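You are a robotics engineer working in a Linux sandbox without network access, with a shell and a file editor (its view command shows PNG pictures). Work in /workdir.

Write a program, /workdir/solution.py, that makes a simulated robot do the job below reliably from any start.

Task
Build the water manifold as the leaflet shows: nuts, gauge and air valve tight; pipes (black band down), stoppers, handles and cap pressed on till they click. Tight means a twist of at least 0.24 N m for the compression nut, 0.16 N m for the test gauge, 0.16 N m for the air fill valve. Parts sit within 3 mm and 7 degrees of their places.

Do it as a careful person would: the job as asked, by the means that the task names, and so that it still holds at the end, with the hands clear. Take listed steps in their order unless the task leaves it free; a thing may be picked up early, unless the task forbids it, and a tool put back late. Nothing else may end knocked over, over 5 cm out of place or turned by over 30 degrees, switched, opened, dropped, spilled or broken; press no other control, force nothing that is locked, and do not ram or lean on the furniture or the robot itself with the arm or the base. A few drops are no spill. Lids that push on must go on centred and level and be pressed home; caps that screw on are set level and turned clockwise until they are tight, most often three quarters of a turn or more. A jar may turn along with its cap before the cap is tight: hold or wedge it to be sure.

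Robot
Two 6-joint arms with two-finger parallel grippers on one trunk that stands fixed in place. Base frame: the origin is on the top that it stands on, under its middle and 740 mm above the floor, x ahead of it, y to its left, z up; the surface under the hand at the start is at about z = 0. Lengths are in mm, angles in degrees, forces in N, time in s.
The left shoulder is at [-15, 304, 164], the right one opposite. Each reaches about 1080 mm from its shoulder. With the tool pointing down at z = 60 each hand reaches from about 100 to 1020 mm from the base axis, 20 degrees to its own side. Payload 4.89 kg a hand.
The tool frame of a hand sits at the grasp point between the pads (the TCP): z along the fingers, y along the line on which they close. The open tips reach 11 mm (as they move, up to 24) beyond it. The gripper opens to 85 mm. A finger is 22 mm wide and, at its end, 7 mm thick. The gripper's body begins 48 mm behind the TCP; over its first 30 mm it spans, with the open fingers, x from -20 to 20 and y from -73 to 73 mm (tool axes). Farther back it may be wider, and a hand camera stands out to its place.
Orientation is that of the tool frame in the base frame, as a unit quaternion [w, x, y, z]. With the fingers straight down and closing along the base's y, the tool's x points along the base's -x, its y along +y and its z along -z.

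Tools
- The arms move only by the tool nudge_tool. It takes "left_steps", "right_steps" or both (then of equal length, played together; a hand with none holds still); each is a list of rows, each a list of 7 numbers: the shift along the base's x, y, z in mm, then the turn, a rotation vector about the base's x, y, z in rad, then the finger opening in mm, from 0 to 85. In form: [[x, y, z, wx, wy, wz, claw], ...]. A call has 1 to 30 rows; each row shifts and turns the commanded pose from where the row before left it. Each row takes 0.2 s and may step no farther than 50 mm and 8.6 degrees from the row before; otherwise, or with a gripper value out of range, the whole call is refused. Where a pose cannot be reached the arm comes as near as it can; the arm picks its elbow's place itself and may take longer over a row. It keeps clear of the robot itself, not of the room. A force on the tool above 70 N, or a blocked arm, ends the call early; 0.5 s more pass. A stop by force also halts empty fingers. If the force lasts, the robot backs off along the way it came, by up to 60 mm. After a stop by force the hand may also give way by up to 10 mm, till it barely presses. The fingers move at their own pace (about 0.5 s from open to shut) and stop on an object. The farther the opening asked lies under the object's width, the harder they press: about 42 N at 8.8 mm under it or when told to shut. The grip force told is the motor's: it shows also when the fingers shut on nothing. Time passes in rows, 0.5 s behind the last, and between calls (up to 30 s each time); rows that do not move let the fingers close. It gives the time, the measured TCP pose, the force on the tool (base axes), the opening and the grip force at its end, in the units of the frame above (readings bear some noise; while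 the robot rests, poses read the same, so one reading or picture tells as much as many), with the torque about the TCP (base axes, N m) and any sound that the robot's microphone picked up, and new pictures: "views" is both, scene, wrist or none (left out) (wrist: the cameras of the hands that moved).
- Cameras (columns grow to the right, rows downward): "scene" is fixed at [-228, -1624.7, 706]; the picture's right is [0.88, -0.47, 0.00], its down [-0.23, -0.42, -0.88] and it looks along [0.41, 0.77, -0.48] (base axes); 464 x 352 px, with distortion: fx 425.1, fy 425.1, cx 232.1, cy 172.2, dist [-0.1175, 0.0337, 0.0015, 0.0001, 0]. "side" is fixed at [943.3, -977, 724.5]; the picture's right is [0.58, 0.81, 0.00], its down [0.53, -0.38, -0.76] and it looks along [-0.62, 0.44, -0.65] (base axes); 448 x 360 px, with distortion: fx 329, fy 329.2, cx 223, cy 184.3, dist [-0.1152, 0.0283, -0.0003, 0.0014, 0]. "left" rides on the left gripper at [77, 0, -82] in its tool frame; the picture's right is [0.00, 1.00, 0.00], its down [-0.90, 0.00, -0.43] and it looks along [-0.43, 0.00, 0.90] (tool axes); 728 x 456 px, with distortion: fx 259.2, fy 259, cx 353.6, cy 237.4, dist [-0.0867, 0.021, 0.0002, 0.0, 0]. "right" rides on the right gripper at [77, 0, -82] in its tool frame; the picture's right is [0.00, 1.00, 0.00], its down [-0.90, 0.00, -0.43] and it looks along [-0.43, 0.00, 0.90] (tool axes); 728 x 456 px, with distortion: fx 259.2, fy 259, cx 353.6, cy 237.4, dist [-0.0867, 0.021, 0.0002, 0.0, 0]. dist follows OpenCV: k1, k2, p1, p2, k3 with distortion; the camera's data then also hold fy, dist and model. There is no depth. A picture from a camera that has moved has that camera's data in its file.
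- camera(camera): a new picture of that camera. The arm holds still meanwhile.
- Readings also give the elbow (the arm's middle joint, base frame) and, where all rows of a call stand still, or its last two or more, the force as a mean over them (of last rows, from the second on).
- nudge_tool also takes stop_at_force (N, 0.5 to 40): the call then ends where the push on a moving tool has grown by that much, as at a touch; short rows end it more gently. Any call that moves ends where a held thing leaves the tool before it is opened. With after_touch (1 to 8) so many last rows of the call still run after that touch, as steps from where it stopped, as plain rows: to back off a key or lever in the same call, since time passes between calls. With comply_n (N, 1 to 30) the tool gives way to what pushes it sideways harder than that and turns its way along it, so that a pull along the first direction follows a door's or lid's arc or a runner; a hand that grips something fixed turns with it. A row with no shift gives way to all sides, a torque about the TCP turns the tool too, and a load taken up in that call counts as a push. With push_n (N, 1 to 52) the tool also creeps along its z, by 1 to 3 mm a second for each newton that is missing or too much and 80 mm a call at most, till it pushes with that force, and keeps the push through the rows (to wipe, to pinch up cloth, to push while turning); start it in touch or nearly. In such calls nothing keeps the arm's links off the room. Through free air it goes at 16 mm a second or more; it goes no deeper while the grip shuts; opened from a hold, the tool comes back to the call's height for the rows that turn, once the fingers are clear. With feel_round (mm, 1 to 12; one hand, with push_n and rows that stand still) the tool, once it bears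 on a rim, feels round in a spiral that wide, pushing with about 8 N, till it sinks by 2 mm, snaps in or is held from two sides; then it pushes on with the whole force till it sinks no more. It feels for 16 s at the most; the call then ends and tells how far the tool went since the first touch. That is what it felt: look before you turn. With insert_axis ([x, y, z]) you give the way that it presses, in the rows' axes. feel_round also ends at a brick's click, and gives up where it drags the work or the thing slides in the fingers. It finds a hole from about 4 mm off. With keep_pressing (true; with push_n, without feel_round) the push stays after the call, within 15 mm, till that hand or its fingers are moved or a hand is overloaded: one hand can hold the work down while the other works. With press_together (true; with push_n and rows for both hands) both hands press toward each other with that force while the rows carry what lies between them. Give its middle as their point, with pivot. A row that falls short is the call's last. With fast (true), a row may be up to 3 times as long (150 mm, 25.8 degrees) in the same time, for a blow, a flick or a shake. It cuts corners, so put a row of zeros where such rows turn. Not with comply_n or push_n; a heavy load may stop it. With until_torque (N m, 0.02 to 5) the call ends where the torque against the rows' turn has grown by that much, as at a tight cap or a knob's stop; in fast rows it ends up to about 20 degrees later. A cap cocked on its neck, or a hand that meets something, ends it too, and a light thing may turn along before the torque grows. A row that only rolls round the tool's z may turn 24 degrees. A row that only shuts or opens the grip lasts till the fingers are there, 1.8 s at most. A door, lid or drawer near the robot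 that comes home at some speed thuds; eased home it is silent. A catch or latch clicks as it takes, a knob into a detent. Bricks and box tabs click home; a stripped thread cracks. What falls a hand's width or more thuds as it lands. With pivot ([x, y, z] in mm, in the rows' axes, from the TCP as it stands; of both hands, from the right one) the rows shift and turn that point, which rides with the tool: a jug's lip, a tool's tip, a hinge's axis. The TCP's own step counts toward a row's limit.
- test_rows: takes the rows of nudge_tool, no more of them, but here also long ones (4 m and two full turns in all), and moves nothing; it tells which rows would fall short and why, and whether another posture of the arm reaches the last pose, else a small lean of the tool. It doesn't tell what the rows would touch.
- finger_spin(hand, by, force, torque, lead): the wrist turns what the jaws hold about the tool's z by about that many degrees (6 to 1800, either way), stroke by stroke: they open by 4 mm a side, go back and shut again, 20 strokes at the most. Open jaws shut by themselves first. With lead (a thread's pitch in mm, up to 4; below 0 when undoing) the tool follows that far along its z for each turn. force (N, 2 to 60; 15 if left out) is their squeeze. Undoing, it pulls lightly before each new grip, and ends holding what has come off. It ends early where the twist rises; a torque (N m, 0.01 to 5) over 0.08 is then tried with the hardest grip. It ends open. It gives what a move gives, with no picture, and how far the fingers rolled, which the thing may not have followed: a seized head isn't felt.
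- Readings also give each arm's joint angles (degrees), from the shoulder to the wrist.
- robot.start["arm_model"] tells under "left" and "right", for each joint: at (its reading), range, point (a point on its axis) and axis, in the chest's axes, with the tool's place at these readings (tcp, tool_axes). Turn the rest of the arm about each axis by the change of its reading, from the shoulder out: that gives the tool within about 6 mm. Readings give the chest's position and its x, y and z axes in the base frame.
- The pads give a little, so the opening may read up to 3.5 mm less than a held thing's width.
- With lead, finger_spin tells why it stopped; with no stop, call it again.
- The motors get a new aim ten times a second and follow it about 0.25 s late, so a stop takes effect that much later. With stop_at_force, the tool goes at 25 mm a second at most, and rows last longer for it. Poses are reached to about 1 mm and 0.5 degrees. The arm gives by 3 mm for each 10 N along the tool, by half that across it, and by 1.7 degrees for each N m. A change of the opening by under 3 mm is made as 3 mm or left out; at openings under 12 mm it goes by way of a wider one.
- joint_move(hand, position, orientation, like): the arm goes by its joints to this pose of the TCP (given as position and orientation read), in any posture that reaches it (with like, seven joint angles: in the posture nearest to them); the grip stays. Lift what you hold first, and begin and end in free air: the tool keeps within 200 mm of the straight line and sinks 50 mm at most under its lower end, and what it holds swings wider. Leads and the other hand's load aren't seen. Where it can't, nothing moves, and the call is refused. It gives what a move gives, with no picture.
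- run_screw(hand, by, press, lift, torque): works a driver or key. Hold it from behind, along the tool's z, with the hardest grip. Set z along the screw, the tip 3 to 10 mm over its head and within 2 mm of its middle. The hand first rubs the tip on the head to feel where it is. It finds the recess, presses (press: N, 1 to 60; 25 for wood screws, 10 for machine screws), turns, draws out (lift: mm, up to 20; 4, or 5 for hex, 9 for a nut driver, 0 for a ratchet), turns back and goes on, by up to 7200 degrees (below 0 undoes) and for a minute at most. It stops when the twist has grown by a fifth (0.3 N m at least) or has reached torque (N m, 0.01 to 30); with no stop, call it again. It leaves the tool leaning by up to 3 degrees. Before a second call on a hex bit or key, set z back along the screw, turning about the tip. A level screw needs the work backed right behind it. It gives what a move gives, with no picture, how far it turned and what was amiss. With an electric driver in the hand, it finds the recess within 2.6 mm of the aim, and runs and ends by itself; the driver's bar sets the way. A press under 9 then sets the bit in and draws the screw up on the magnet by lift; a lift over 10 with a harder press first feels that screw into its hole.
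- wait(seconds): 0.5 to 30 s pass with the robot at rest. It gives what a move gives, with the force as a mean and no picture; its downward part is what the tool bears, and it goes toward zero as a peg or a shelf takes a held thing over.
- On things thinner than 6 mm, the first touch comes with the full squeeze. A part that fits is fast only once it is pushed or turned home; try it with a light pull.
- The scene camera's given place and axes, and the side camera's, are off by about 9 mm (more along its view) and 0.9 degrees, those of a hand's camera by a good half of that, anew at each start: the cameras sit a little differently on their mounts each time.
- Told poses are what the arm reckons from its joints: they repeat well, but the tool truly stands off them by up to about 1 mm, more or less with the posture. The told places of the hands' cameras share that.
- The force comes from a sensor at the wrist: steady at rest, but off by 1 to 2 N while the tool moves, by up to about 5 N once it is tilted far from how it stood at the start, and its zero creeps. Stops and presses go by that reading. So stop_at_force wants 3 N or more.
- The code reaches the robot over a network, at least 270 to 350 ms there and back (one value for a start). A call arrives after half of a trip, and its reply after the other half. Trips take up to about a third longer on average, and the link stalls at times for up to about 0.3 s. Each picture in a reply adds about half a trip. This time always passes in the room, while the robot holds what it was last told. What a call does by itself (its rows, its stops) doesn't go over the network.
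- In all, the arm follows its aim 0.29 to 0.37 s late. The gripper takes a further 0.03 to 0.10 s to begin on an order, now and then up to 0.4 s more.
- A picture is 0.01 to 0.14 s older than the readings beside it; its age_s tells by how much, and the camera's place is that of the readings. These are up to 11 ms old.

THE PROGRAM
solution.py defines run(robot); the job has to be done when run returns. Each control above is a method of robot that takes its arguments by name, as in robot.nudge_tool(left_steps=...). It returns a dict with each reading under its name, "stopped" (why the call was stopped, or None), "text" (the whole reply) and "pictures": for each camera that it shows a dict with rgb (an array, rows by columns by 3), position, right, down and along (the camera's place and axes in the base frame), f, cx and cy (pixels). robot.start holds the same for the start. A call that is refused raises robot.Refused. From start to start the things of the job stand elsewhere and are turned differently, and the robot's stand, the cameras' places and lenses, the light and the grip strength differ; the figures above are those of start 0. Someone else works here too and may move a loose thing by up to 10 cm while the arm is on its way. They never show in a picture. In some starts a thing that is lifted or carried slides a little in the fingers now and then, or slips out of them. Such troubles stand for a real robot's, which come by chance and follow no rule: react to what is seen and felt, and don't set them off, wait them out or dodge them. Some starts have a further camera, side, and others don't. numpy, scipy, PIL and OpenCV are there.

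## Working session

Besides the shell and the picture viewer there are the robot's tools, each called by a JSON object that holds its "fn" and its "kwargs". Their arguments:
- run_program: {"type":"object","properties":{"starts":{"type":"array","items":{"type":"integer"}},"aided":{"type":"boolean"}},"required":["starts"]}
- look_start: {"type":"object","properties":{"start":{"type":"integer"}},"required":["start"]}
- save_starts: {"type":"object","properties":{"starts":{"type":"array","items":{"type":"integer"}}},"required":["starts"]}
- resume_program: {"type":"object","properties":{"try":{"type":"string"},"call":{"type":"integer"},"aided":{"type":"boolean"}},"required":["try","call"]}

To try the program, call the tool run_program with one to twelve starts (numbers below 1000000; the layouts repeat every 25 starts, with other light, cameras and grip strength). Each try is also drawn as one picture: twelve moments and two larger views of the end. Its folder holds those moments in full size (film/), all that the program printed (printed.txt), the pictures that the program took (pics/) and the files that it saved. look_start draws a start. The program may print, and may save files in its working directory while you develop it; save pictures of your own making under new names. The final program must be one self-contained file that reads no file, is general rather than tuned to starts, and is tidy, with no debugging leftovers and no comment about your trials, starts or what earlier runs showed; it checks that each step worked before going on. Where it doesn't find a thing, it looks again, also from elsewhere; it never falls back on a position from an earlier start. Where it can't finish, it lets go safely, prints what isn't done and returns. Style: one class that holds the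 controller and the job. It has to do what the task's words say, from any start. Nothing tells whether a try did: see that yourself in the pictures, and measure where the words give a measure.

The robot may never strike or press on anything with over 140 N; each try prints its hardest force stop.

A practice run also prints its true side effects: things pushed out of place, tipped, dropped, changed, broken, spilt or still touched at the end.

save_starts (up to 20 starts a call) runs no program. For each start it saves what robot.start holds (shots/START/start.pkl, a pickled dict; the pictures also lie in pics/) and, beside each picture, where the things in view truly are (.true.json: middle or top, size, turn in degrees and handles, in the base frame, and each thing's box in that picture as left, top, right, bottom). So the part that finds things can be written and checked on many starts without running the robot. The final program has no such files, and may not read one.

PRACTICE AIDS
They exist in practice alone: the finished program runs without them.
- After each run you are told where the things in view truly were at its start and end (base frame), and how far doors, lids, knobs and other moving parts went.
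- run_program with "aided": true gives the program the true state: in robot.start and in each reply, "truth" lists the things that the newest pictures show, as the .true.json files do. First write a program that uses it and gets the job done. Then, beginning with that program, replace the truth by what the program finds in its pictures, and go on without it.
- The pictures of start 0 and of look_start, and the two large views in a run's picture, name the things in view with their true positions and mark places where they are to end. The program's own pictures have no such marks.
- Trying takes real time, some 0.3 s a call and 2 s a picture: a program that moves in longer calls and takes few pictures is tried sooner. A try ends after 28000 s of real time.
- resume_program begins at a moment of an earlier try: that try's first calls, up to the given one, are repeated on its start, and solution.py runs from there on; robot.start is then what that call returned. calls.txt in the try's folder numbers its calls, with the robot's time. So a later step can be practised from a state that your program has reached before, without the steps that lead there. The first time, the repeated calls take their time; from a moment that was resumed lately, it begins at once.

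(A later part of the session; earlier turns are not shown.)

```bash
cd /workdir; sed -n 420,860p src/p2.py
```

```text
            hidden = min(capsule_distance(sight, 0, *link)[0] for link in posture(arm, joints[k:k + 1])[1][:2]) < 20
            if not hidden and self.clearance(arm, tools[k], 85, arm.load) > ROOMY:
                if self.travel(tools[k], None if arm.load else 85):
                    return self.picture()
        return None

    def effort(self, arm, joints):
        """A cost for the way from where the arm is to each posture."""
        return np.nan_to_num(abs(joints - joints_for(arm, arm.command)).max(-1) / 120, nan=np.inf)

    def chart(self, view):
        """Enters the bare mat that a picture shows; what is neither that nor known is kept clear of."""
        bare, seen = from_above(view, view.mat)
        self.bare |= bare
        self.seen |= seen
        self.outline_unknown()

    def outline_unknown(self):
        known = self.obstacles() + [post(pose(), 80, 0, 9)]
        known += [post(pose(arm.base * [1, 1, 0]), 110, 0, 9) for arm in self.arms]
        unknown = ~self.bare
        unknown[unknown] = block_distance(TABLE[unknown][:, None], np.zeros(1), known) >= FAR
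        unknown = binary_opening(unknown, np.ones((7, 7)))
        self.unknown = CELL * (distance_transform_edt(~unknown) - distance_transform_edt(unknown))

    def manifold_model(self):
        """The manifold as it is built so far; only the pipes are sure enough to be fitted to."""
        solids, covers = list(MANIFOLD.solids), []
        for part in self.mounted():
            placed = [apply(part.pose, corners) for corners in KINDS[part.kind].model.solids]
            (solids if part.kind == "pipe" else covers).extend(placed)
        return shape(solids, covers)

    def rack_model(self):
        pipes = [apply(inv(self.rack) @ part.pose, corners) for part in self.racked()
                 for corners in KINDS["pipe"].model.solids]
        return shape(RACK.solids + pipes)

    def racked(self):
        return [part for part in self.loose if part.racked]

    def track(self, view, model, frame):
        """The pose of a board that was last at frame, or None if the picture doesn't tell."""
        found, quality = fit_on_table([view], model, frame, (4, 4, 2, 2), (6, 4, 3, 2, 1.5), 4)
        if quality > 0.42 and bare_share(view, model.solids[:1], found) < 0.05:
            return found
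        quality, found = settle(view, model, frame)
        if quality > 0.5 and bare_share(view, model.solids[:1], found) < 0.05:
            return found
        quality, found = find_board([view], model)
        return found if quality > 0.55 else None

    def overview(self):
        """Looks over the table from high up until the manifold is found."""
        arm, views = self.arm, []
        for x, y, tilt in ((330, -290, 0), (330, -290, 22), (350, 0, 5), (350, -620, 5), (480, -200, -10)):
            if self.travel(pose([x, y * arm.mirror[1], 400], 0, down(tilt)), None if arm.load else 85):
                views.append(self.picture())
                self.chart(views[-1])
            quality, found = find_board(views, self.manifold_model()) if len(views) > 1 else (0, None)
            if quality > 0.42:
                self.manifold = found
                self.outline_unknown()
                return views
        raise RuntimeError("the manifold is nowhere to be seen")

    def place_easel(self):
        score, found = find_easel(self.bare, self.seen, self.manifold[:3, 3])
        if score > 0.4:
            self.easel = found
            self.outline_unknown()

    def calibrate(self):
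        """Finds how the hand's camera truly sits, from pictures of the manifold from all round."""
        arm, model, marks = self.arm, self.manifold_model(), box(-150, 150, -57, 57, 0, 60)
        spread = np.array([10, 10, 3, 4, 4, 4, 0.6, 0.6, 0.6])
        over = 40 + 60 * bool(self.mounted())

        def place(values, view):
            return view.told @ inv(twist(values[3:])) @ inv(view.told) @ slid(self.manifold, values[:3])

        def misses(values):
            return np.concatenate([values / spread] + [
                (apply(place(values, view), marks) - apply(frame, marks)).ravel() for view, frame in sights])

        for attempt in range(3):
            sights = []
            for x, distance, yaw, tilt in ((0, 270, 0, 20), (40, 220, 90, 0), (0, 240, 180, 0), (-40, 220, -90, 10)):
                view = self.look_at(apply(self.manifold, [x, 0, over]), distance, yaw + 20 * attempt, tilt)
                if view:
                    self.chart(view)
                    guess = settle(view, model, self.manifold)[1]
                    values, quality = fit([view], model, lambda trial, _: guess @ twist(trial),
                                          (5, 5, 5, 1, 1, 1), (8, 6, 4, 3, 2, 1.5), 5)
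                    if quality > 0.45:
                        sights.append((view, guess @ twist(values)))
            if len(sights) > 2:
                views = [view for view, _ in sights]
                values, quality = fit(views, model, place, spread, (4, 3, 2, 1.5, 1.5), 4,
                                      least_squares(misses, np.zeros(9)).x)
                if quality > 0.45:
                    self.manifold = slid(self.manifold, values[:3])
                    arm.mount, arm.calibrated = twist(values[3:]), True
                    return self.correct(views)
        raise RuntimeError(f"the {arm.name} camera can't be measured against the manifold")

    def correct(self, views):
        for view in views:
            view.eye = view.told @ self.arm.mount
            mask_robot(view, 5)
        return views

    def place_rack(self, views):
        """Finds the rack, and the pipes on its pegs by their colours."""
        on_manifold = (abs(apply(inv(self.manifold), TABLE)) < [180, 65, 1]).all(-1)
        quality, found = find_board(views, RACK, on_manifold)
        if quality < 0.5:
            return
        self.rack = fit_on_table(views, RACK, found, (3, 3, 2), (3, 2, 1.5), 4)[0]
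        self.loose = [part for part in self.loose if not part.racked]
        frames, votes = [pose(apply(self.rack, [x, 0, RACK_TOP])) for x in RACK_PEGS], [Counter() for _ in RACK_PEGS]
        for view in views:
            hidden = view.robot.copy()
            for k in np.argsort([norm((frame - view.eye)[:3, 3]) for frame in frames]):
                shown = silhouette(view, [cylinder(5, 45, 85)], frames[k]) & ~hidden
                hidden |= silhouette(view, [cylinder(9, 0, 92)], frames[k])
                if shown.sum() > 20:
                    votes[k][None if view.mat[shown].mean() > 0.3 else tone_of(view.tone[shown])] += shown.sum()
        for frame, tones in zip(frames, votes):
            tone = max(tones, key=tones.get, default=None)
            if tone in OUTLETS:
                self.loose.append(make_part("pipe", tone, frame, racked=True))
        self.outline_unknown()

    def move_rack(self, found):
        for part in self.racked():
            part.pose = pose([*(found @ inv(self.rack) @ part.pose)[:2, 3], RACK_TOP])
        self.rack = found

    def knows(self, part):
        return any(part is other for other in self.loose)

    def forget(self, part):
        self.loose = [other for other in self.loose if other is not part]

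    def lose(self, part):
        self.forget(part)
        self.last_loss = middle(part)

    def fixtures(self, view, boards=True):
        """Where a picture shows the robot and the things that are no loose parts, perhaps without their wood."""
        area = silhouette(view, self.manifold_model().skins[not boards:] + END_PLUGS, self.manifold)
        if self.rack is not None:
            area |= silhouette(view, self.rack_model().skins[2 * (not boards):], self.rack)
        if self.easel is not None:
            area |= silhouette(view, EASEL.skins, self.easel)
        for arm in self.arms:
            area |= silhouette(view, [cylinder(75, 0, 60)], pose(arm.base * [1, 1, 0]))
        return grown(area, 2) | view.robot

    def notice(self, view, target=None):
        """Brings the map up to date with a picture; the target is measured anew unless it was examined."""
        if bare_share(view, MANIFOLD.solids[:1], self.manifold) > 0.08:
            found = self.track(view, self.manifold_model(), self.manifold)
            self.manifold = self.manifold if found is None else found
        if self.rack is not None and bare_share(view, RACK.solids[:1], self.rack) > 0.1:
            found = self.track(view, self.rack_model(), self.rack)
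            self.move_rack(self.rack if found is None else found)
        unknown = self.fixtures(view)
        hidden = unknown.copy()
        for part in [part for part in self.loose if not part.racked]:
            drawn = silhouette(view, KINDS[part.kind].model.solids, part.pose)
            shown, distance = drawn & ~hidden, norm(middle(part) - view.eye[:3, 3])
            settled = part.examined or (part is not target and part.score > 1.05 and distance > 0.8 * part.range)
            if shown.sum() > max(30, 0.5 * drawn.sum()) and distance < 450 and view.mat[shown].mean() > 0.8:
                self.lose(part)
            elif settled and view.mat[shown].sum() < 0.4 * shown.sum():
                unknown |= grown(drawn, 2)
        for found in find_parts(view, unknown, self.manifold[:3, 3]):
            near = [part for part in self.loose if norm((middle(part) - middle(found))[:2])
                    < 0.9 * (KINDS[part.kind].side + KINDS[found.kind].side)]
            if not near:
                self.loose.append(found)
            elif not near[0].racked and (doubt(found) < 1.5 * doubt(near[0]) or near[0] is target):
                revise(near[0], found)
        self.chart(view)

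    def clues(self, view, site):
        """Where a picture shows the colour of a site's part on something that is not known."""
        hidden = self.fixtures(view, boards=False)
        if {"white", "black"} & set(tones_for(site)):
            hidden |= grown(silhouette(view, LABEL, self.manifold), 2)
        if self.rack is not None:
            hidden |= grown(silhouette(view, RACK_HOLES, self.rack), 2)
        for part in self.loose:
            if part.sure:
                hidden |= grown(silhouette(view, KINDS[part.kind].model.solids, part.pose), 2)
        return colour_clues(view, site.kind, tones_for(site), hidden, self.boards())

    def examine(self, site, place):
        """Looks at a place from three sides for a site's part, however it lies; tells whether one is there."""
        views = []
        for yaw in (0, 120, 240):
            view = self.look_at(place, 200, yaw, -20, farther=(275,))
            if view:
                self.notice(view)
                views.append(view)
        clues = [self.clues(view, site) for view in views]
        part = len(views) > 1 and locate(views, clues, site.kind, place, self.boards(), self.chance)
        if part:
            if part.kind in ("pipe", "nut", "cap") and upside_down(views, part):
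                part.pose = upended(part.kind, part.pose)
            part.tone, part.range, part.sure, part.examined = tones_for(site)[0], 100.0, True, True
            self.loose = [other for other in self.loose if other.sure or gap_to(middle(other), part) > 4] + [part]
        return bool(part)

    def viewpoints(self):
        """Places to look at for a missing part: where one was lost, then on and all round the manifold."""
        centre = self.manifold[:3, 3]
        grid = [np.array([x, centre[1] + y, 0]) for x in (130, 420) for y in (-440, -220, 0, 200, 380)]
        if self.last_loss is None:
            return sorted(grid, key=lambda place: norm(place - centre))
        places = [self.last_loss * [1, 1, 0], *apply(self.manifold, [[-90, 0, 0], [90, 0, 0]]), *grid]
        return sorted(places, key=lambda place: norm(place - places[0]))

    def on_mat(self, place):
        stands = [MAST_POLE[0], *(arm.base for arm in self.arms)]
        return self.unknown[cells_of(place)] > 25 and all(norm((place - stand)[:2]) > 115 for stand in stands)

    def search(self, satisfied, rounds, site=None):
        """Looks from one place after another, each round from another side, till it is satisfied.

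        Patches of the colour of the site's part are examined."""
        for _ in range(rounds):
            examined = []
            for place in self.viewpoints():
                if satisfied():
                    return True
                view = self.look_at(place, 340, (0, 120, -120)[self.searches % 3])
                if view is None and self.searches:
                    self.use(self.arm.other)
                    view = self.look_at(place, 340)
                if view is None:
                    continue
                if any(other.kind == "pipe" and not other.part and not self.candidates(other) for other in self.sites):
                    self.place_rack([view])
                self.notice(view)
                for patch in coloured_places(view, self.clues(view, site), site.kind) if site else ():
                    fresh = all(norm(patch - other) > 40 for other in examined)
                    if fresh and self.on_mat(patch) and not satisfied():
                        examined.append(patch)
                        self.examine(site, patch)
            self.searches += 1
        return satisfied()

    def wanted(self, site):
        empty = [other for other in self.sites if not other.part]
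        return sum(other.kind == site.kind and tones_for(other) == tones_for(site) for other in empty)

    def candidates(self, site):
        """The surest of the parts that suit a site, no more than are still wanted."""
        return sorted([part for part in self.loose if suits(part, site)], key=doubt)[:self.wanted(site)]

    def all_found(self):
        return all(sum(part.score > 1.02 for part in self.candidates(site)) == self.wanted(site) for site in self.sites)

    def survey(self):
        """Finds the manifold, the easel, the rack and all parts."""
        for self.arm in self.arms:
            self.follow([shifted(self.arm.command, max(0, 400 - self.arm.command[2, 3]) * UP)])
        self.use(self.arms[0])
        views = self.overview()
        self.place_easel()
        views = self.calibrate() + self.correct(views)
        for y in (280, -340):
            view = self.look_at(np.array([300, self.manifold[1, 3] + y, 0]), 370, 0, 10)
            if view:
                self.chart(view)
                views.append(view)
        self.place_easel()
        self.place_rack(views)
        for view in views:
            self.notice(view)
        self.search(self.all_found, 1)
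        for part in self.loose:
            part.sure = part.racked or (part.kind != "pipe" and rest_of(part.pose) == rests(part.kind)[0])

    def see_manifold(self):
        """Measures the manifold from where the hand is; False if it had to go and look for it."""
        model, view = self.manifold_model(), self.picture()
        found = self.track(view, model, self.manifold)
        steep = view.eye[2, 2] < -0.65
        if found is not None and (steep or apart(found, self.manifold)[0] < 3):
            self.manifold = found if steep else self.manifold
            return True
        view = self.look_at(apply(self.manifold, [0, 0, 80]), 280)
        found = view and self.track(view, model, self.manifold)
        if found is None:
            self.overview()
        else:
            self.manifold = found
        return False

    # ------------------------------------------------------------ planning

    def rated(self, arm, tools, paths, gap, ignore=(), need=SNUG):
        """(cost, tool) for the tool poses whose paths are free, the best first."""
        room = self.clearance(arm, tools, gap, ignore=ignore)
        tools, room = tools[room > need], room[room > need]
        if len(tools):
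            room = np.minimum(room, self.clearance(arm, paths(tools), gap, ignore=ignore).min(0))
        costs = np.maximum(0, 12 - room) / 3 + self.effort(arm, joints_for(arm, tools))
        return [(costs[k], tools[k]) for k in np.argsort(costs) if room[k] > need]

    def standoff(self, part):
        return 90 if part.kind in ("pipe", "gauge") else 60

    def lift(self, part):
        return (60 if part.racked else 25) * UP

    def headroom(self, kind):
        """How far the fingers rise to be clear of a part that they have let go."""
        return 78 if kind == "pipe" else 45

    def ways_off(self, part, tools):
        """Poses on the way to each grasp and on the way up from it."""
        away = [backed(tools, self.standoff(part) * share) for share in (0.2, 0.4, 0.7, 1)]
        return away + [shifted(tools, self.lift(part) * share) for share in (0.5, 1)]

    def picks(self, arm, part, group):
        return self.rated(arm, group.tools, lambda tools: self.ways_off(part, tools), group.opening, [part],
                          1.2 if self.cramped else SNUG)

    def entry_poses(self, site, hold):
        """The tool poses that set the held part upright on the mouth of its place."""
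        upright = pose(attitude=down(tilt_for(hold)))
        mouth = apply(self.manifold, [site.x, site.y, site.entry])
        tool = shifted(upright, mouth - (upright @ hold)[:3, 3])
        if site.kind == "handle":
            return spun(tool, mouth, heading(self.manifold[:, 0]) - heading((tool @ hold)[:, 0]) + np.array([0, 180]))
        return spun(tool, mouth, heading(self.manifold[:, 0]) + np.arange(0, 360, 15))

    def placings(self, arm, site, hold, need=SNUG):
        tilt, depth = tilt_for(hold), site.entry - site.seat
        if abs(hold[1, 2]) > 0.1 or abs(tilt) > 58:
            return []
        own_pipe = [other.part for other in self.sites if other.x == site.x and other.kind == "pipe"]
        ignore = own_pipe if site.kind in ("ring", "nut") else ()
        heights = np.linspace(-depth, self.headroom(site.kind), 7)
        rated = self.rated(arm, self.entry_poses(site, hold), lambda tools: [shifted(tools, z * UP) for z in heights],
                           round(KINDS[site.kind].width[1] + 7), ignore, need)
        return [(cost + abs(tilt) / 25 + max(0, -tilt) / 90, tool) for cost, tool in rated]

    def switching(self, arm):
        return 0 if arm is self.arm else 2.5 if arm.calibrated else 4

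    def direct_plan(self, parts, site, known):
        """The best way to take one of the parts and bring it straight to its place, or None."""
        options = [(group.cost + self.switching(arm), arm, part, group)
                   for part in parts for group in grasps(part, self.cramped) if group.proper for arm in self.arms]
        best = None
        for cost, arm, part, group in sorted(options, key=lambda option: option[0]):
            if best and cost >= best.cost - 0.5:
                break
            hold = inv(group.tools[0]) @ part.pose
            key = (arm.name, *hold[:3, 2:].round(1).ravel())
            if key not in known:
                known[key] = self.placings(arm, site, hold)
            picks = known[key] and self.picks(arm, part, group)
            if picks and (not best or cost + picks[0][0] + known[key][0][0] < best.cost):
                best = Record(cost=cost + picks[0][0] + known[key][0][0], arm=arm, part=part, group=group,
                              tool=picks[0][1], rest=None)
        return best

    def open_spots(self, part):
        """Places on the bare mat with much room, near the manifold and handy for an arm."""
        free = self.bare | (self.unknown > 60)
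        free[free] = block_distance(TABLE[free][:, None], np.zeros(1), self.obstacles([part]) + MAST_FOOT) > 3
        room = CELL * distance_transform_edt(free)
        awkward = np.min([abs(norm(TABLE[..., :2] - arm.base[:2], axis=2) - 520) for arm in self.arms], 0)
        merit = np.minimum(room, 100) - 0.06 * norm(TABLE - self.manifold[:3, 3], axis=2) - 0.05 * awkward
        merit[(room < 38) | (awkward > 200) | (TABLE[..., 0] < 130)] = -np.inf
        spots = []
        while len(spots) < 8 and np.isfinite(merit.max()):
            spots.append(TABLE[np.unravel_index(merit.argmax(), merit.shape)])
            merit[norm(TABLE - spots[-1], axis=2) < 90] = -np.inf
        return spots

    def put_downs(self, arm, part, hold, opening, spots):
        """(cost, tool, pose of the part) for setting it down as it was taken or more upright."""
        spec, options, rise = KINDS[part.kind], [], self.headroom(part.kind) * UP
        taken = part.pose @ inv(hold)
        leans = (tilt_for(hold) + np.arange(0, 360, 90) + 180) % 360 - 180
        if abs(hold[1, 2]) > 0.7:
            leans = [np.degrees(np.arctan2(taken[2, 0], -taken[2, 2]))]
        for lean in leans:
            tool = pose(attitude=down(lean))
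            frame = tool @ hold
            rest = rest_of(frame)
            if abs(lean) > 58 or not (part.stray or (rest in rests(part.kind) and frame[2, 2] > part.pose[2, 2] - 0.5)):
                continue
            tool[2, 3] = -corners_of(part.kind, frame)[:, 2].min()
            drop = max(0, 1 - apply(tool, box(-11, 11, 0, 0, 0, tip(spec.width[0])))[:, 2].min())
            if drop > (10 if rest == "lying" or part.stray else 3):
                continue
            centre = apply(tool @ hold, spec.height / 2 * UP) * [1, 1, 0]
            for order, spot in enumerate(spots):
                tools = spun(shifted(tool, spot - centre + drop * UP), spot, np.arange(0, 360, 20))
                options += [(cost + order / 3 - 3 * frame[2, 2], tool, shifted(tool @ hold, -drop * UP))
                            for cost, tool in self.rated(arm, tools, lambda tools: [shifted(tools, rise)],
                                                         opening, [part])]
        return sorted(options, key=lambda option: option[0])

    def staging_plan(self, parts, site, known, stages):
        """A way to set a part down elsewhere, so that it gets to its place after so many such stages."""
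        options = [(group.cost + self.switching(arm), arm, part, group)
                   for part in parts for group in grasps(part, self.cramped) for arm in self.arms]
        spots, tried = self.open_spots(parts[0]), set()
        for _, arm, part, group in sorted(options, key=lambda option: option[0]):
            for _, pick in self.picks(arm, part, group)[:1]:
                for _, _, frame in self.put_downs(arm, part, inv(pick) @ part.pose, group.opening, spots):
                    staged, rest = make_part(part.kind, part.tone, frame), rest_of(frame)
                    direction = frame[:2, 2] if rest == "lying" else frame[:2, 0] * (part.kind == "handle")
                    key = (rest, *middle(staged).round(-1), *(2 * direction).round())
                    if key in tried or (rest == "lying" and sum(old[0] == rest for old in tried) >= 36 / stages ** 2):
                        continue
                    tried.add(key)
                    everything = self.loose
                    self.forget(part)
                    onward = self.plan([staged], site, known, stages - 1)
                    self.loose = everything
                    if onward and onward.cost < 11:
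                        return Record(cost=onward.cost, arm=arm, part=part, group=group, tool=pick, rest=frame)
        return None

    def clearing_plan(self, part):
        """A way to take a part anyhow and set it down in the open, or None."""
        spots, options = self.open_spots(part), []
        for group in sorted(rough_grasps(part), key=lambda group: group.cost):
            if len(options) < 20:
                options += [(group.cost + self.switching(arm) + cost, arm, group, tool)
```

```bash
cd /workdir; sed -n 860,1266p src/p2.py
```

```text
                options += [(group.cost + self.switching(arm) + cost, arm, group, tool)
                            for arm in self.arms for cost, tool in self.picks(arm, part, group)[:1]]
        stray, part.stray = part.stray, True
        for cost, arm, group, tool in sorted(options, key=lambda option: option[0]):
            for _, _, frame in self.put_downs(arm, part, inv(tool) @ part.pose, group.opening, spots):
                part.examined = part.sure = True
                return Record(cost=cost, arm=arm, part=part, group=group, tool=tool, rest=frame)
        part.stray = stray
        return None

    def plan(self, parts, site, known, stages):
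        if stages:
            return self.staging_plan(parts, site, known, stages)
        return self.direct_plan(parts, site, known)

    def best_plan(self, site):
        """The plan with the fewest stages that isn't awkward."""
        parts, known, awkward = self.candidates(site), {}, None
        for stages in range(3):
            plan = self.plan(parts, site, known, stages)
            if plan and plan.cost < 13:
                return plan
            awkward = awkward or plan
        return awkward

    def stroke_plan(self, site):
        """The arm, tilt and range of headings in which a part can be turned on its thread."""
        thread, spec, best = THREADS[site.kind], KINDS[site.kind], None
        yaws, gap = np.arange(0, 360, 5), round(spec.width[1] + 6)
        for arm in (self.arm, self.arm.other):
            for tilt in thread.tilts:
                floor = self.switching(arm) * 5 + abs(tilt) / 5 + 3 * (tilt < 0)
                if best and floor + 1200 / thread.stroke >= best.cost:
                    continue
                tools = self.stroke_poses(site, tilt, yaws)
                room = self.clearance(arm, [tools, shifted(tools, -thread.travel * UP)], gap, ignore=[site.part]).min(0)
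                roll = joints_for(arm, tools)[:, 5]
                steps = (room > SNUG) & np.roll(room > SNUG, -1) & (abs(np.roll(roll, -1) - roll) < 30)
                for first in np.flatnonzero(steps & ~np.roll(steps, 1)):
                    span = 5 * np.argmin(np.roll(steps, -first))
                    sweep, centre = min(span, thread.stroke), yaws[first] + span / 2
                    gate = self.stroke_poses(site, tilt, [centre])[0]
                    way = [backed(gate, distance) for distance in (15, 30, 50, 80)]
                    if (sweep >= 25 and (not best or floor + 1200 / sweep < best.cost)
                            and self.clearance(arm, way, gap, ignore=[site.part]).min() > SNUG):
                        best = Record(cost=floor + 1200 / sweep, arm=arm, tilt=tilt, centre=centre, sweep=sweep,
                                      gap=gap)
        return best

    def stroke_poses(self, site, tilt, yaws):
        thread, axis = THREADS[site.kind], apply(self.manifold, [site.x, site.y, 0])
        return spun(pinch(axis, thread.loose + thread.tips, tilt, KINDS[site.kind].width[0], True), axis, yaws)

    # ------------------------------------------------------------ handling

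    def measure(self, part):
        """Measures a part from the pose before its grasp; False if it is no longer there."""
        view = self.picture()
        if part.racked:
            found = self.track(view, self.rack_model(), self.rack)
            self.move_rack(self.rack if found is None else found)
        before = part.pose
        self.notice(view, part)
        if part.pose is before and not part.stray and self.knows(part):
            model = KINDS[part.kind].model
            found, quality = fit_on_table([view], model, part.pose, (3, 3, 6), (5, 4, 3, 2, 1.5), 1, middle(part))
            if quality > 0.4 and bare_share(view, model.solids, found) < 0.35:
                part.pose = found
            else:
                self.lose(part)
        return self.knows(part)

    def final_grasp(self, plan):
        """The planned grasp, brought up to date by a last look at the part; None if it no longer fits."""
        part, group, stray = plan.part, plan.group, plan.part.stray
        if not self.measure(part) or not part.sure or part.stray != stray:
            return None
        if stray:
            return plan.tool
        tools = np.concatenate([other.tools for other in grasps(part, self.cramped) if other.width == group.width])
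        distance, angle = apart(tools, plan.tool)
        best = np.argmin(distance + angle)
        room = self.clearance(self.arm, [tools[best], *self.ways_off(part, tools[best])], group.opening, ignore=[part])
        return tools[best] if distance[best] < 12 and angle[best] < 14 and room.min() > 1 else None

    def take(self, plan):
        """Picks the part up as planned; False if that came to nothing."""
        arm, part, group = self.arm, plan.part, plan.group
        if not self.travel(backed(plan.tool, self.standoff(part)), group.opening):
            return False
        tool, start = self.final_grasp(plan), arm.command
        if tool is None:
            return False
        if self.align(backed(tool, self.standoff(part) - 10)):
            self.follow([tool], step=5, stop_at_force=8)
        if apart(self.measured(arm), tool)[0] < 2.5:
            self.grip(0)
            if self.holds(group.width):
                hold = inv(self.measured(arm)) @ part.pose
                hold[1, 3] -= apply(hold, KINDS[part.kind].height / 2 * UP)[1]
                arm.load = Record(part=part, hold=hold, width=group.width, opening=group.opening)
                self.forget(part)
                self.follow([shifted(tool, self.lift(part))], step=20)
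                return self.still_held()
        self.follow([start], group.opening)
        arm.shunned.append(tool)
        self.notice(self.picture(), part)
        part.sure = part.racked
        return False

    def still_held(self):
        arm = self.arm
        if not self.holds(arm.load.width):
            self.last_loss, arm.load = arm.command[:3, 3].copy(), None
        return arm.load is not None

    def put_down(self, wanted=None):
        """Sets the held part on an open spot of the mat, as near as may be to the wanted pose."""
        arm, load = self.arm, self.arm.load
        spots = self.open_spots(load.part)
        if wanted is not None:
            spots.append(apply(wanted, KINDS[load.part.kind].height / 2 * UP) * [1, 1, 0])
        options = self.put_downs(arm, load.part, load.hold, load.opening, spots)
        if wanted is not None:
            options.sort(key=lambda option: sum(apart(option[2], wanted)))
        for _, tool, frame in options[:4]:
            arrived = self.travel(shifted(tool, 45 * UP))
            if not self.still_held():
                return
            if arrived and self.follow([shifted(tool, 10 * UP)]):
                self.follow([shifted(tool, -1 * UP)], step=2, stop_at_force=3.5)
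                self.follow([shifted(tool, self.headroom(load.part.kind) * UP)], load.opening)
                part, arm.load = make_part(load.part.kind, load.part.tone, frame), None
                part.sure = wanted is not None and not load.part.stray
                self.loose.append(part)
                return
        raise RuntimeError(f"there is no room to set the {load.part.kind} down")

    def foot_height(self):
        return (self.measured(self.arm) @ self.arm.load.hold)[2, 3]

    def bring(self, site):
        """Holds the part just over its place and returns the tool's pose at the mouth, or None."""
        arm, checked = self.arm, False
        for _ in range(4):
            options = self.placings(arm, site, arm.load.hold, 1)
            arrived = options and self.travel(shifted(options[0][1], 45 * UP))
            if not options or not self.still_held():
                return None
            if not arrived:
                continue
            if checked or self.see_manifold():
                tools = self.entry_poses(site, arm.load.hold)
                distance, angle = apart(tools, options[0][1])
                if distance[angle.argmin()] < 8:
                    tool = tools[angle.argmin()]
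                    return tool if self.align(shifted(tool, 10 * UP)) and self.still_held() else None
            else:
                checked = True
        return None

    def sink(self, height, step, force):
        """Lowers the held part's foot to a height, till it meets this force; tells whether it got there."""
        drop = (self.arm.command @ self.arm.load.hold)[2, 3] - height
        return drop < 0 or self.follow([shifted(self.arm.command, -drop * UP)], step=step, stop_at_force=force)

    def lead_home(self, site, feel):
        """Leads the part from over its mouth down to its seat; tells whether it went in."""
        clicks, sleeve, width = self.clicks, site.kind in ("ring", "nut"), self.arm.load.width
        for depth in site.narrows:
            self.sink(site.entry - depth - 3 if sleeve else site.seat - 2, 2, 4)
            if self.foot_height() > site.entry - depth and self.holds(width):
                self.push(8, feel_round=feel)
            if not self.holds(width):
                return self.foot_height() < site.entry - 2
            if self.foot_height() > site.entry - depth:
                return self.clicks > clicks
        if sleeve:
            self.sink(site.seat, 5, 8)
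            return self.foot_height() < site.entry - 35 or not self.holds(width)
        deepest = shifted(self.arm.command, -13 * UP)
        if site.kind not in THREADS and self.follow([deepest], step=2, stop_at_force=36):
            self.arm.command = deepest
            self.follow([self.measured(self.arm)])
        return self.clicks > clicks or self.foot_height() < site.seat + 3

    def caught(self, tool):
        """Draws the part gently up from its place; if it holds on there, it is eased back."""
        start = self.arm.command
        self.follow([shifted(start, 1.5 * UP)])
        if self.follow([shifted(tool, 14 * UP)], step=4, stop_at_force=6) or not self.holds(self.arm.load.width):
            return False
        self.follow([start], step=3, stop_at_force=12)
        return True

    def insert(self, site):
        """Puts the held part into its place and lets go; False if it was set down or lost instead."""
        arm, load = self.arm, self.arm.load
        for feel in (3, 5):
            tool = self.bring(site)
            if tool is None:
                break
            clicks = self.clicks
            if self.lead_home(site, feel) or self.caught(tool):
                height = {"ring": 68, "nut": THREADS["nut"].loose}.get(site.kind, site.seat)
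                site.part, site.turned, arm.load = load.part, 0.0, None
                site.part.pose, site.part.home = pose([site.x, site.y, height]), self.clicks > clicks
                self.follow([shifted(tool, self.headroom(site.kind) * UP)], round(load.width[1] + 7))
                return True
            self.follow([shifted(tool, 45 * UP)])
            if not self.still_held():
                return False
        if arm.load:
            self.put_down()
        return False

    def press_home(self, site):
        """Presses on the part with the shut fingers; tells whether it then sits on its seat."""
        top = site.seat + {"handle": 16.5}.get(site.kind, KINDS[site.kind].height)

        def poses(tilt):
            axis = apply(self.manifold, [site.x, site.y, 0])
            return spun(pinch(axis, top, tilt, 0), axis, heading(self.manifold[:, 0]) + np.arange(0, 360, 30))

        def above(tools):
            return [shifted(tools, 55 * UP)]

        beneath = [other.part for other in self.sites if (other.x, other.y) == (site.x, site.y)]
        options = [(cost + self.switching(arm) + abs(tilt) / 5, arm, tilt, tool)
                   for arm in self.arms for tilt in (0, 20, -20, 35, -35)
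                   for cost, tool in self.rated(arm, poses(tilt), above, 0, beneath)[:1]]
        for _, arm, tilt, tool in sorted(options, key=lambda option: option[0])[:3]:
            self.use(arm)
            if not self.travel(shifted(tool, 55 * UP), 0) or not self.see_manifold():
                continue
            tools, clicks = poses(tilt), self.clicks
            tool = tools[apart(tools, tool)[1].argmin()]
            self.align(shifted(tool, 20 * UP))
            touched = not self.follow([shifted(tool, -4 * UP)], step=3, stop_at_force=5)
            if touched:
                self.push(52)
            home = touched and (self.clicks > clicks or self.measured(arm)[2, 3] < tool[2, 3] + 1.2)
            self.follow([shifted(tool, 55 * UP)])
            if not touched:
                self.last_loss, site.part = tool[:3, 3], None
            if home or not touched:
                return home
        return False

    def swing(self, site, angle, rate, gap, torque, feed=0.0):
        """Shuts the fingers to the gap and turns clockwise about the thread's axis; returns how far."""
        arm, count = self.arm, int(np.ceil(angle / rate))
        start, axis = self.measured(arm), apply(self.manifold, [site.x, site.y, site.part.pose[2, 3] + 10])
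        rows = [[0] * 6 + [gap]] * (gap != arm.gap)
        rows += [[0, 0, -feed / count, 0, 0, -np.radians(angle) / count, gap]] * count
        if self.play(rows, pivot=(axis - start[:3, 3]).tolist(), until_torque=torque):
            arm.command = self.measured(arm)
            return max(0.0, (heading(start[:, 1]) - heading(arm.command[:, 1]) + 90) % 360 - 90)
        arm.command = shifted(spun(start, axis, [-angle])[0], -feed * UP)
        return angle

    def strain(self, site, sweep):
        """A slow stroke with the hardest grip; returns how far it went and the twist that it met."""
        limit, idle, angle = THREADS[site.kind].tight, self.sensed("torque")[2], 0.0
        self.grip(0)
        while True:
            felt = self.sensed("torque")[2] - idle
            if angle > sweep - 1 or (angle > 60 and felt < 0.15) or not self.holds(KINDS[site.kind].width):
                return angle, min(felt, 0.9 * limit)
            angle += self.swing(site, min(sweep - angle, 35), 1.2, 0, max(limit - max(felt, 0), 0.2))
            if self.reading["stopped"]:
                return angle, limit * ("torque grew" in self.reading["stopped"])

    def reach_thread(self, site):
        """Brings a hand before the part and measures the manifold; returns the plan of the strokes or None."""
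        checked = False
        for _ in range(4):
            plan = self.stroke_plan(site)
            if plan is None:
                self.cramped = min(self.cramped + 1, 2)
                continue
            self.use(plan.arm)
            if self.travel(backed(self.stroke_poses(site, plan.tilt, [plan.centre])[0], 80), plan.gap):
                if checked or self.see_manifold():
                    return plan
                checked = True
        return None

    def tighten(self, site):
        """Screws the part down stroke by stroke, and at last slowly against its stop."""
        thread, width, plan = THREADS[site.kind], KINDS[site.kind].width, self.reach_thread(site)
        if plan is None:
            return False

        def arc(first, last):
            """Tool poses between two angles from the beginning of the stroke."""
            angles = np.linspace(last, first, int(abs(last - first) / (STEP_ANGLE - 0.4)) + 1, endpoint=False)
            tools = self.stroke_poses(site, plan.tilt, plan.centre + plan.sweep / 2 - angles[::-1])
            return list(shifted(tools, (site.part.pose[2, 3] - thread.loose) * UP))

        at, felt, missing = plan.sweep / 2, 0.0, False
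        gate = arc(at, at)[0]
        arrived = self.align(backed(gate, 60)) and self.follow([gate], step=5, stop_at_force=8)
        while arrived and felt < thread.tight and site.turned < 4000 and self.follow(arc(at, 0), plan.gap):
            if felt > 0.15:
                at, felt = self.strain(site, plan.sweep)
            else:
                feed = plan.sweep * thread.travel / 1200
                at = self.swing(site, plan.sweep, 8, round(width[0] - 5), thread.snug, feed)
                felt = thread.snug * bool(self.reading["stopped"])
            if not self.holds(width):
                missing = not site.turned
                break
            site.turned += max(at, 5)
            site.part.pose[2, 3] = thread.loose - thread.travel * min(site.turned / 1200, 1)
            if self.reading["stopped"]:
                self.grip(plan.gap)
                self.arm.command = self.measured(self.arm)
        self.follow(arc(at, plan.sweep / 2) * arrived + [backed(gate, 80)], plan.gap)
        if missing:
            self.last_loss, site.part = gate[:3, 3], None
        if felt >= thread.tight and site.turned < 500 and not site.jammed:
            site.jammed = True
            return False
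        return felt >= thread.tight

    def find(self, site):
        """Makes sure that a part for the site is known and how it lies; False while that takes more looking."""
        if self.last_loss is not self.sought:
            self.search(lambda: len(self.candidates(site)) == self.wanted(site), 1, site)
            self.sought = self.last_loss
        if not self.search(lambda: bool(self.candidates(site)), 3, site):
            raise RuntimeError(f"no {site.name} is to be found")
        for part in self.candidates(site):
            if not part.sure and self.knows(part):
                if not self.examine(site, middle(part)) and part.examined:
                    self.lose(part)
                part.sure = True
        parts = self.candidates(site)
        return bool(parts) and all(part.sure for part in parts)

    def choose(self, site):
        """The next move toward a site: strays are cleared first, and a part's neighbours if nothing else helps."""
        parts = sorted(self.candidates(site), key=lambda part: not part.stray)
        plan = self.clearing_plan(parts[0]) if parts[0].stray else self.best_plan(site)
        if plan or self.cramped < 2:
            return plan
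        around = [part for part in self.loose if not part.racked and gap_to(middle(part), parts[0]) < FAR]
        around.sort(key=lambda part: gap_to(middle(part), parts[0]))
        return next(filter(None, map(self.clearing_plan, around)), None)

    def fetch(self, site):
        """Takes a part for the site and either mounts it or sets it down in a better place."""
        if not self.find(site):
            return
        plan = self.choose(site)
        if plan is None:
            if self.cramped == 2:
                self.search(lambda: False, 1)
                for part in self.candidates(site):
                    part.sure = part.racked
            self.cramped = min(self.cramped + 1, 2)
            return
        self.use(plan.arm)
        if self.take(plan):
            if plan.rest is None:
                self.insert(site)
            else:
                self.put_down(plan.rest)

    def complete(self, site):
        """Mounts the part of one site and makes it fast."""
        self.cramped = 0
        for _ in range(18):
            if not site.part:
                self.fetch(site)
            elif site.kind in THREADS:
                if self.tighten(site):
                    return
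            elif site.kind == "ring" or site.part.home or self.press_home(site):
                return
        raise RuntimeError(f"the {site.name} could not be made fast")

    def withdraw(self):
        """Sets down what is still held and takes the hands clear."""
        try:
            if self.arm.load:
                self.put_down()
            if not self.travel(shifted(self.arm.command, 150 * UP)):
                self.park()
        except (RuntimeError, self.robot.Refused) as trouble:
            print(f"Could not withdraw: {trouble}.")

    def build(self):
        waiting = list(self.sites)
        try:
            self.survey()
            while waiting:
                self.complete(waiting[0])
                print(f"Done: {waiting.pop(0).name}.")
        except (RuntimeError, self.robot.Refused) as trouble:
            print(f"Stopped: {trouble}. Not done: {', '.join(site.name for site in waiting)}.")
        self.withdraw()


def run(robot):
    ManifoldBuilder(robot).build()
```

```bash
cd /workdir; cat tmp/tape.py; cat tmp/st.py | head -60; cat tmp/lb.py; cat tmp/ls.py
```

```text
import sys,pickle,time,glob; sys.path[:0]=['/workdir']
import numpy as np,cv2
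from mb import *
from sheet import sheet
def load(run):
    d=glob.glob(f'/workdir/runs/{run}')[-1] if '*' in run else f'/workdir/runs/{run}'
    out=[]
    with open(d+'/tape.pkl','rb') as f:
        while True:
            try: out.append(pickle.load(f))
            except Exception: break
    return out
def decode(p): return {**p,'rgb':cv2.imdecode(p['rgb'],-1)}
def toolpose(r,h): o=r[h+'_orientation']; return pose(r[h+'_position'],0,Rotation.from_quat([*o[1:],o[0]]).as_matrix())
def shots(tape):
    """(call, hand, picture, reading)"""
    r=tape[0][2]; out=[]
    for k,(name,a,reply) in enumerate(tape):
        if name=='nudge_tool': r=reply
        if name=='camera': out.append((k,a['camera'],reply['pictures'][a['camera']],r))
    return out
ARMS=[arm_geometry(pickle.load(open('/workdir/shots/0/start.pkl','rb')),n) for n in ('right','left')]
def view_of(shot,mount=None):
    k,h,p,r=shot; p=decode(p)
    links=[l for a in ARMS for l in posture(a,np.nan_to_num(joints_for(a,toolpose(r,a.name)[None])))[1][:4]]
    v=make_view(p,np.eye(4) if mount is None else mount,toolpose(r,h),min(85,r[h+'_finger_gap']),links,18 if mount is None else 5); v.bgr=p['rgb'][...,::-1].copy(); v.call=k
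    return v
def overlay(im,view,model,frame,col,step=1.5,zoom=1,corner=(0,0)):
    P,_=visible_edges(model,apply(inv(frame),view.eye[:3,3]),step)
    for p in (project(view,apply(frame,P))-corner+0.5)*zoom-0.5: cv2.circle(im,(int(round(p[0])),int(round(p[1]))),0,col,-1)
def text(im,s,u,col=(255,255,255),sc=0.4): cv2.putText(im,s,(int(u[0]),int(u[1])),0,sc,col,1,cv2.LINE_AA)
def state(run,name='end.pkl'): return Record(**pickle.load(open(f'/workdir/runs/{run}/{name}','rb')))
f=lambda M:None if M is None else np.round([*M[:2,3],heading(M[:,0])],1)
class Replay:
    replay=True
    class Refused(Exception): pass
    def __init__(s,run): s.tape=load(run); s.k=0; s.start=s.out(s.tape[0][2])
    def out(s,r): r=dict(r); r['pictures']={k:decode(p) for k,p in r['pictures'].items()}; return r
    def next(s,name,a):
        s.k+=1
        if s.k>=len(s.tape): raise SystemExit('tape ends')
        n,b,r=s.tape[s.k]
        if n!=name: raise SystemExit(f'diverged at {s.k}')
        return s.out(r)
    def nudge_tool(s,**a): return s.next('nudge_tool',a)
    def camera(s,**a): return s.next('camera',a)
import json,os
def pic_views(run,mount=None):
    d=f'/workdir/runs/{run}/pics/'; out=[]
    cam=None
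    for fn in sorted(glob.glob(d+'*_right.json')):
        p=json.load(open(fn)); p['rgb']=cv2.imread(fn[:-4]+'png')[...,::-1].copy()
        a,_,b=np.linalg.svd(np.array([p[k] for k in('right','down','along')]).T); told=pose(p['position'],0,a@b)
        if cam is None:
            s=np.sin(np.radians(25.46)); c=np.cos(np.radians(25.46))
            cam=pose([77,0,-82],0,np.array([[0,1,0],[-c,0,-s],[-s,0,c]]).T); continue
        v=make_view(p,np.eye(4) if mount is None else mount,told@inv(cam),85,18 if mount is None else 5); v.bgr=p['rgb'][...,::-1].copy(); v.call=int(os.path.basename(fn)[:3]); out.append(v)
    return out
from tape import *
import mb,re
from fake import Fake
def builder_at(run,call):
    """state saved next after the call (sites mounted then), with new fields"""
    ks=sorted(int(re.search(r'state_(\d+)',p).group(1)) for p in glob.glob(f'/workdir/runs/{run}/state_*.pkl'))
    k=[k for k in ks if k<=call]
    st=pickle.load(open(f'/workdir/runs/{run}/'+(f'state_{k[-1]}.pkl' if k else 'survey.pkl'),'rb'))
    b=mb.ManifoldBuilder(Fake(0)); sites=b.sites; vars(b).update({k:v for k,v in st.items() if k in vars(b)})
    for s in b.sites: s.narrows=[o for o in sites if o.name==s.name][0].narrows
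    for p in b.loose+b.mounted():
        for k,v in dict(sure=True,examined=False,stray=False).items(): vars(p).setdefault(k,v)
    return b
CASES=[('229',[262,-609,27],87,'blue pipe'),('231',[215,-20,7],433,'white handle'),('235',[390,-331,16],238,'white nut'),('235',[440,182,19],334,'white stopper'),('235',[355,-9,21],407,'red handle'),('236',[370,-8,29],45,'red pipe'),('238',[451,34,13],290,'white stopper'),('239',[360,-14,65],31,'white pipe'),('239',[450,121,7],91,'blue pipe'),('240',[151,-95,7],32,'white pipe'),('240',[243,-173,34],529,'white stopper'),('229',[195,-444,7],49,'red pipe'),('236',None,454,'valve')]
def case(k):
    run,c,k0,name=CASES[k]; run='013_start'+run; b=builder_at(run,k0); site=[s for s in mb.job_sites() if s.name==name][0]
    if c is None: c=apply(b.rack,[-70,30,15])
    c=np.array(c,float)
    same=[p for p in b.loose if mb.suits(p,site)]
    if same and site.kind not in('nut','stopper','ring'): b.forget(same[0])
    rows=[]
    for s in shots(load(run)):
        if k0<=s[0]<k0+45 and norm(np.array(s[2]['position'])-c)<480:
            v=view_of(s,[a for a in b.arms if a.name==s[1]][0].mount)
            if sample(v,v.mat,project(v,c),40)[1]: rows.append(v)
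    rows.sort(key=lambda v:norm(v.eye[:3,3]-c)); views=[]
    for v in rows:
        d=(v.eye[:3,3]-c)/norm(v.eye[:3,3]-c)
        if d[2]>0.6 and all(d@((w.eye[:3,3]-c)/norm(w.eye[:3,3]-c))<0.94 for w in views) and len(views)<3: views.append(v)
    return b,site,c,views,rows
if __name__=='__main__':
    ims=[]; out={}
    for k in (map(int,sys.argv[1:]) if sys.argv[1:] else range(len(CASES))):
        b,site,c,views,rows=case(k)
        P=[[p for p in coloured_places(v,b.clues(v,site),site.kind) if b.on_mat(p)] for v in rows]
        clues=[b.clues(v,site) for v in views]; t=time.process_time()
        part=locate(views,clues,site.kind,c+[8,-8,0],b.boards(),b.chance) if views else None
        print(k,CASES[k][0],site.name,c.round(),[round(norm(v.eye[:3,3]-c)) for v in views],'hits',''.join(str(int(any(norm((p-c)[:2])<45 for p in q))) for q in P),'false',''.join(str(sum(norm((p-c)[:2])>45 for p in q)) for q in P),
              part and (middle(part).round(1),part.pose[:3,2].round(2),round(part.score,2),'stray' if part.stray else rest_of(part.pose), site.kind in('pipe','nut','cap') and upside_down(views,part)),f'{time.process_time()-t:.1f}s',flush=True)
        out[k]=part
        for j in range(3):
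            if j>=len(views): ims+=[np.zeros((130,260,3),np.uint8)]; continue
            v=views[j]; h=int(259/norm(v.eye[:3,3]-c)*(30+KINDS[site.kind].height*0.35)); x0,y0=np.clip(project(v,c).astype(int)-h,0,[728-2*h,456-2*h]); z=65/h
            im=cv2.resize(v.bgr[y0:y0+2*h,x0:x0+2*h],(130,130),interpolation=cv2.INTER_CUBIC); m=cv2.resize(((clues[j][y0:y0+2*h,x0:x0+2*h]+1)*110).astype(np.uint8),(130,130),interpolation=0)
            if part: overlay(im,v,KINDS[site.kind].model,part.pose,(255,255,0),1.5,z,(x0,y0))
            text(im,str(k),(2,10)); ims.append(np.hstack([im,np.dstack([m]*3)]))
    ims+=[ims[0]*0]*(-len(ims)%6); cv2.imwrite('c.png',np.vstack([np.hstack(ims[i:i+6]) for i in range(0,len(ims),6)])); pickle.dump(out,open('strays.pkl','wb'))
import sys,re
from ls import blocks
run,name=sys.argv[1],sys.argv[2]; a=int(sys.argv[3]) if len(sys.argv)>3 else 0; b=int(sys.argv[4]) if len(sys.argv)>4 else 999
L,B=blocks(f'/workdir/runs/{run}/log.txt' if '_' in run else __import__('glob').glob(f'/workdir/runs/*_start{run}')[-1]+'/log.txt')
for k in B:
    if k['name']==name:
        out=[]
        for l in k['lines']:
            if l.startswith(('> track','< track','> search','< search = True','> measure','< measure = True','> take','> best_plan','< complete','> see_m','< see_manifold = True','> stroke_plan','> lead_home','> insert','> complete','> bring','< take = True','< put_down')): continue
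            l=re.sub(r' cpu [\d.]+','',l); l=re.sub(r'mount .*','',l); l=l.replace('stop_at_force','saf').replace('until_torque','ut').replace('feel_round','feel').replace('push_n','push').replace('  ',' ').replace(', ',' ').replace(' -> ',' ').replace('yaw ','y').replace('tilt ','t').replace('gap ','')
            out.append(l[:175])
        print('\n'.join(out[a:b]))
import sys,re,glob
def blocks(path):
    L=open(path).read().split('\n'); out=[]; cur=None; t=0
    for i,l in enumerate(L):
        m=re.match(r'\s+#(\d+) t(\d+)',l)
        if m: t=int(m.group(2)); c=int(m.group(1))
        if l.startswith('> complete('): cur=dict(name=l[11:-1],t0=t,lines=[],i=i+1); out.append(cur)
        if cur: cur['lines'].append(l); cur['t1']=t
    return L,out
if __name__=='__main__':
  for d in sorted(glob.glob(f'/workdir/runs/{sys.argv[1]}*')):
    L,B=blocks(d+'/log.txt'); s=[]
    for b in B:
        T='\n'.join(b['lines']); fl=''
        for k,p in (('T','< take = False'),('S','> put_down'),('I','< insert = False'),('L','< lead_home = False'),('B','< bring = None'),('P','> press_home'),('p','< press_home = False'),('G','< tighten = False'),('M','< see_manifold = False'),('N','< best_plan = None'),('R','REACH'),('k','> park'),('F','force on the tool'),('m','< measure = False')):
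            n=T.count(p)
            if n: fl+=k+(str(n) if n>1 else '')
        n=b['name'].split(); s.append(f"{n[0][0] if len(n)>1 else ''}{n[-1][:2]}:{b['t1']-b['t0']}{fl}")
    print(d[-12:],' '.join(s),[l[:90] for l in L if l.startswith(('Stopped','Could'))])
```

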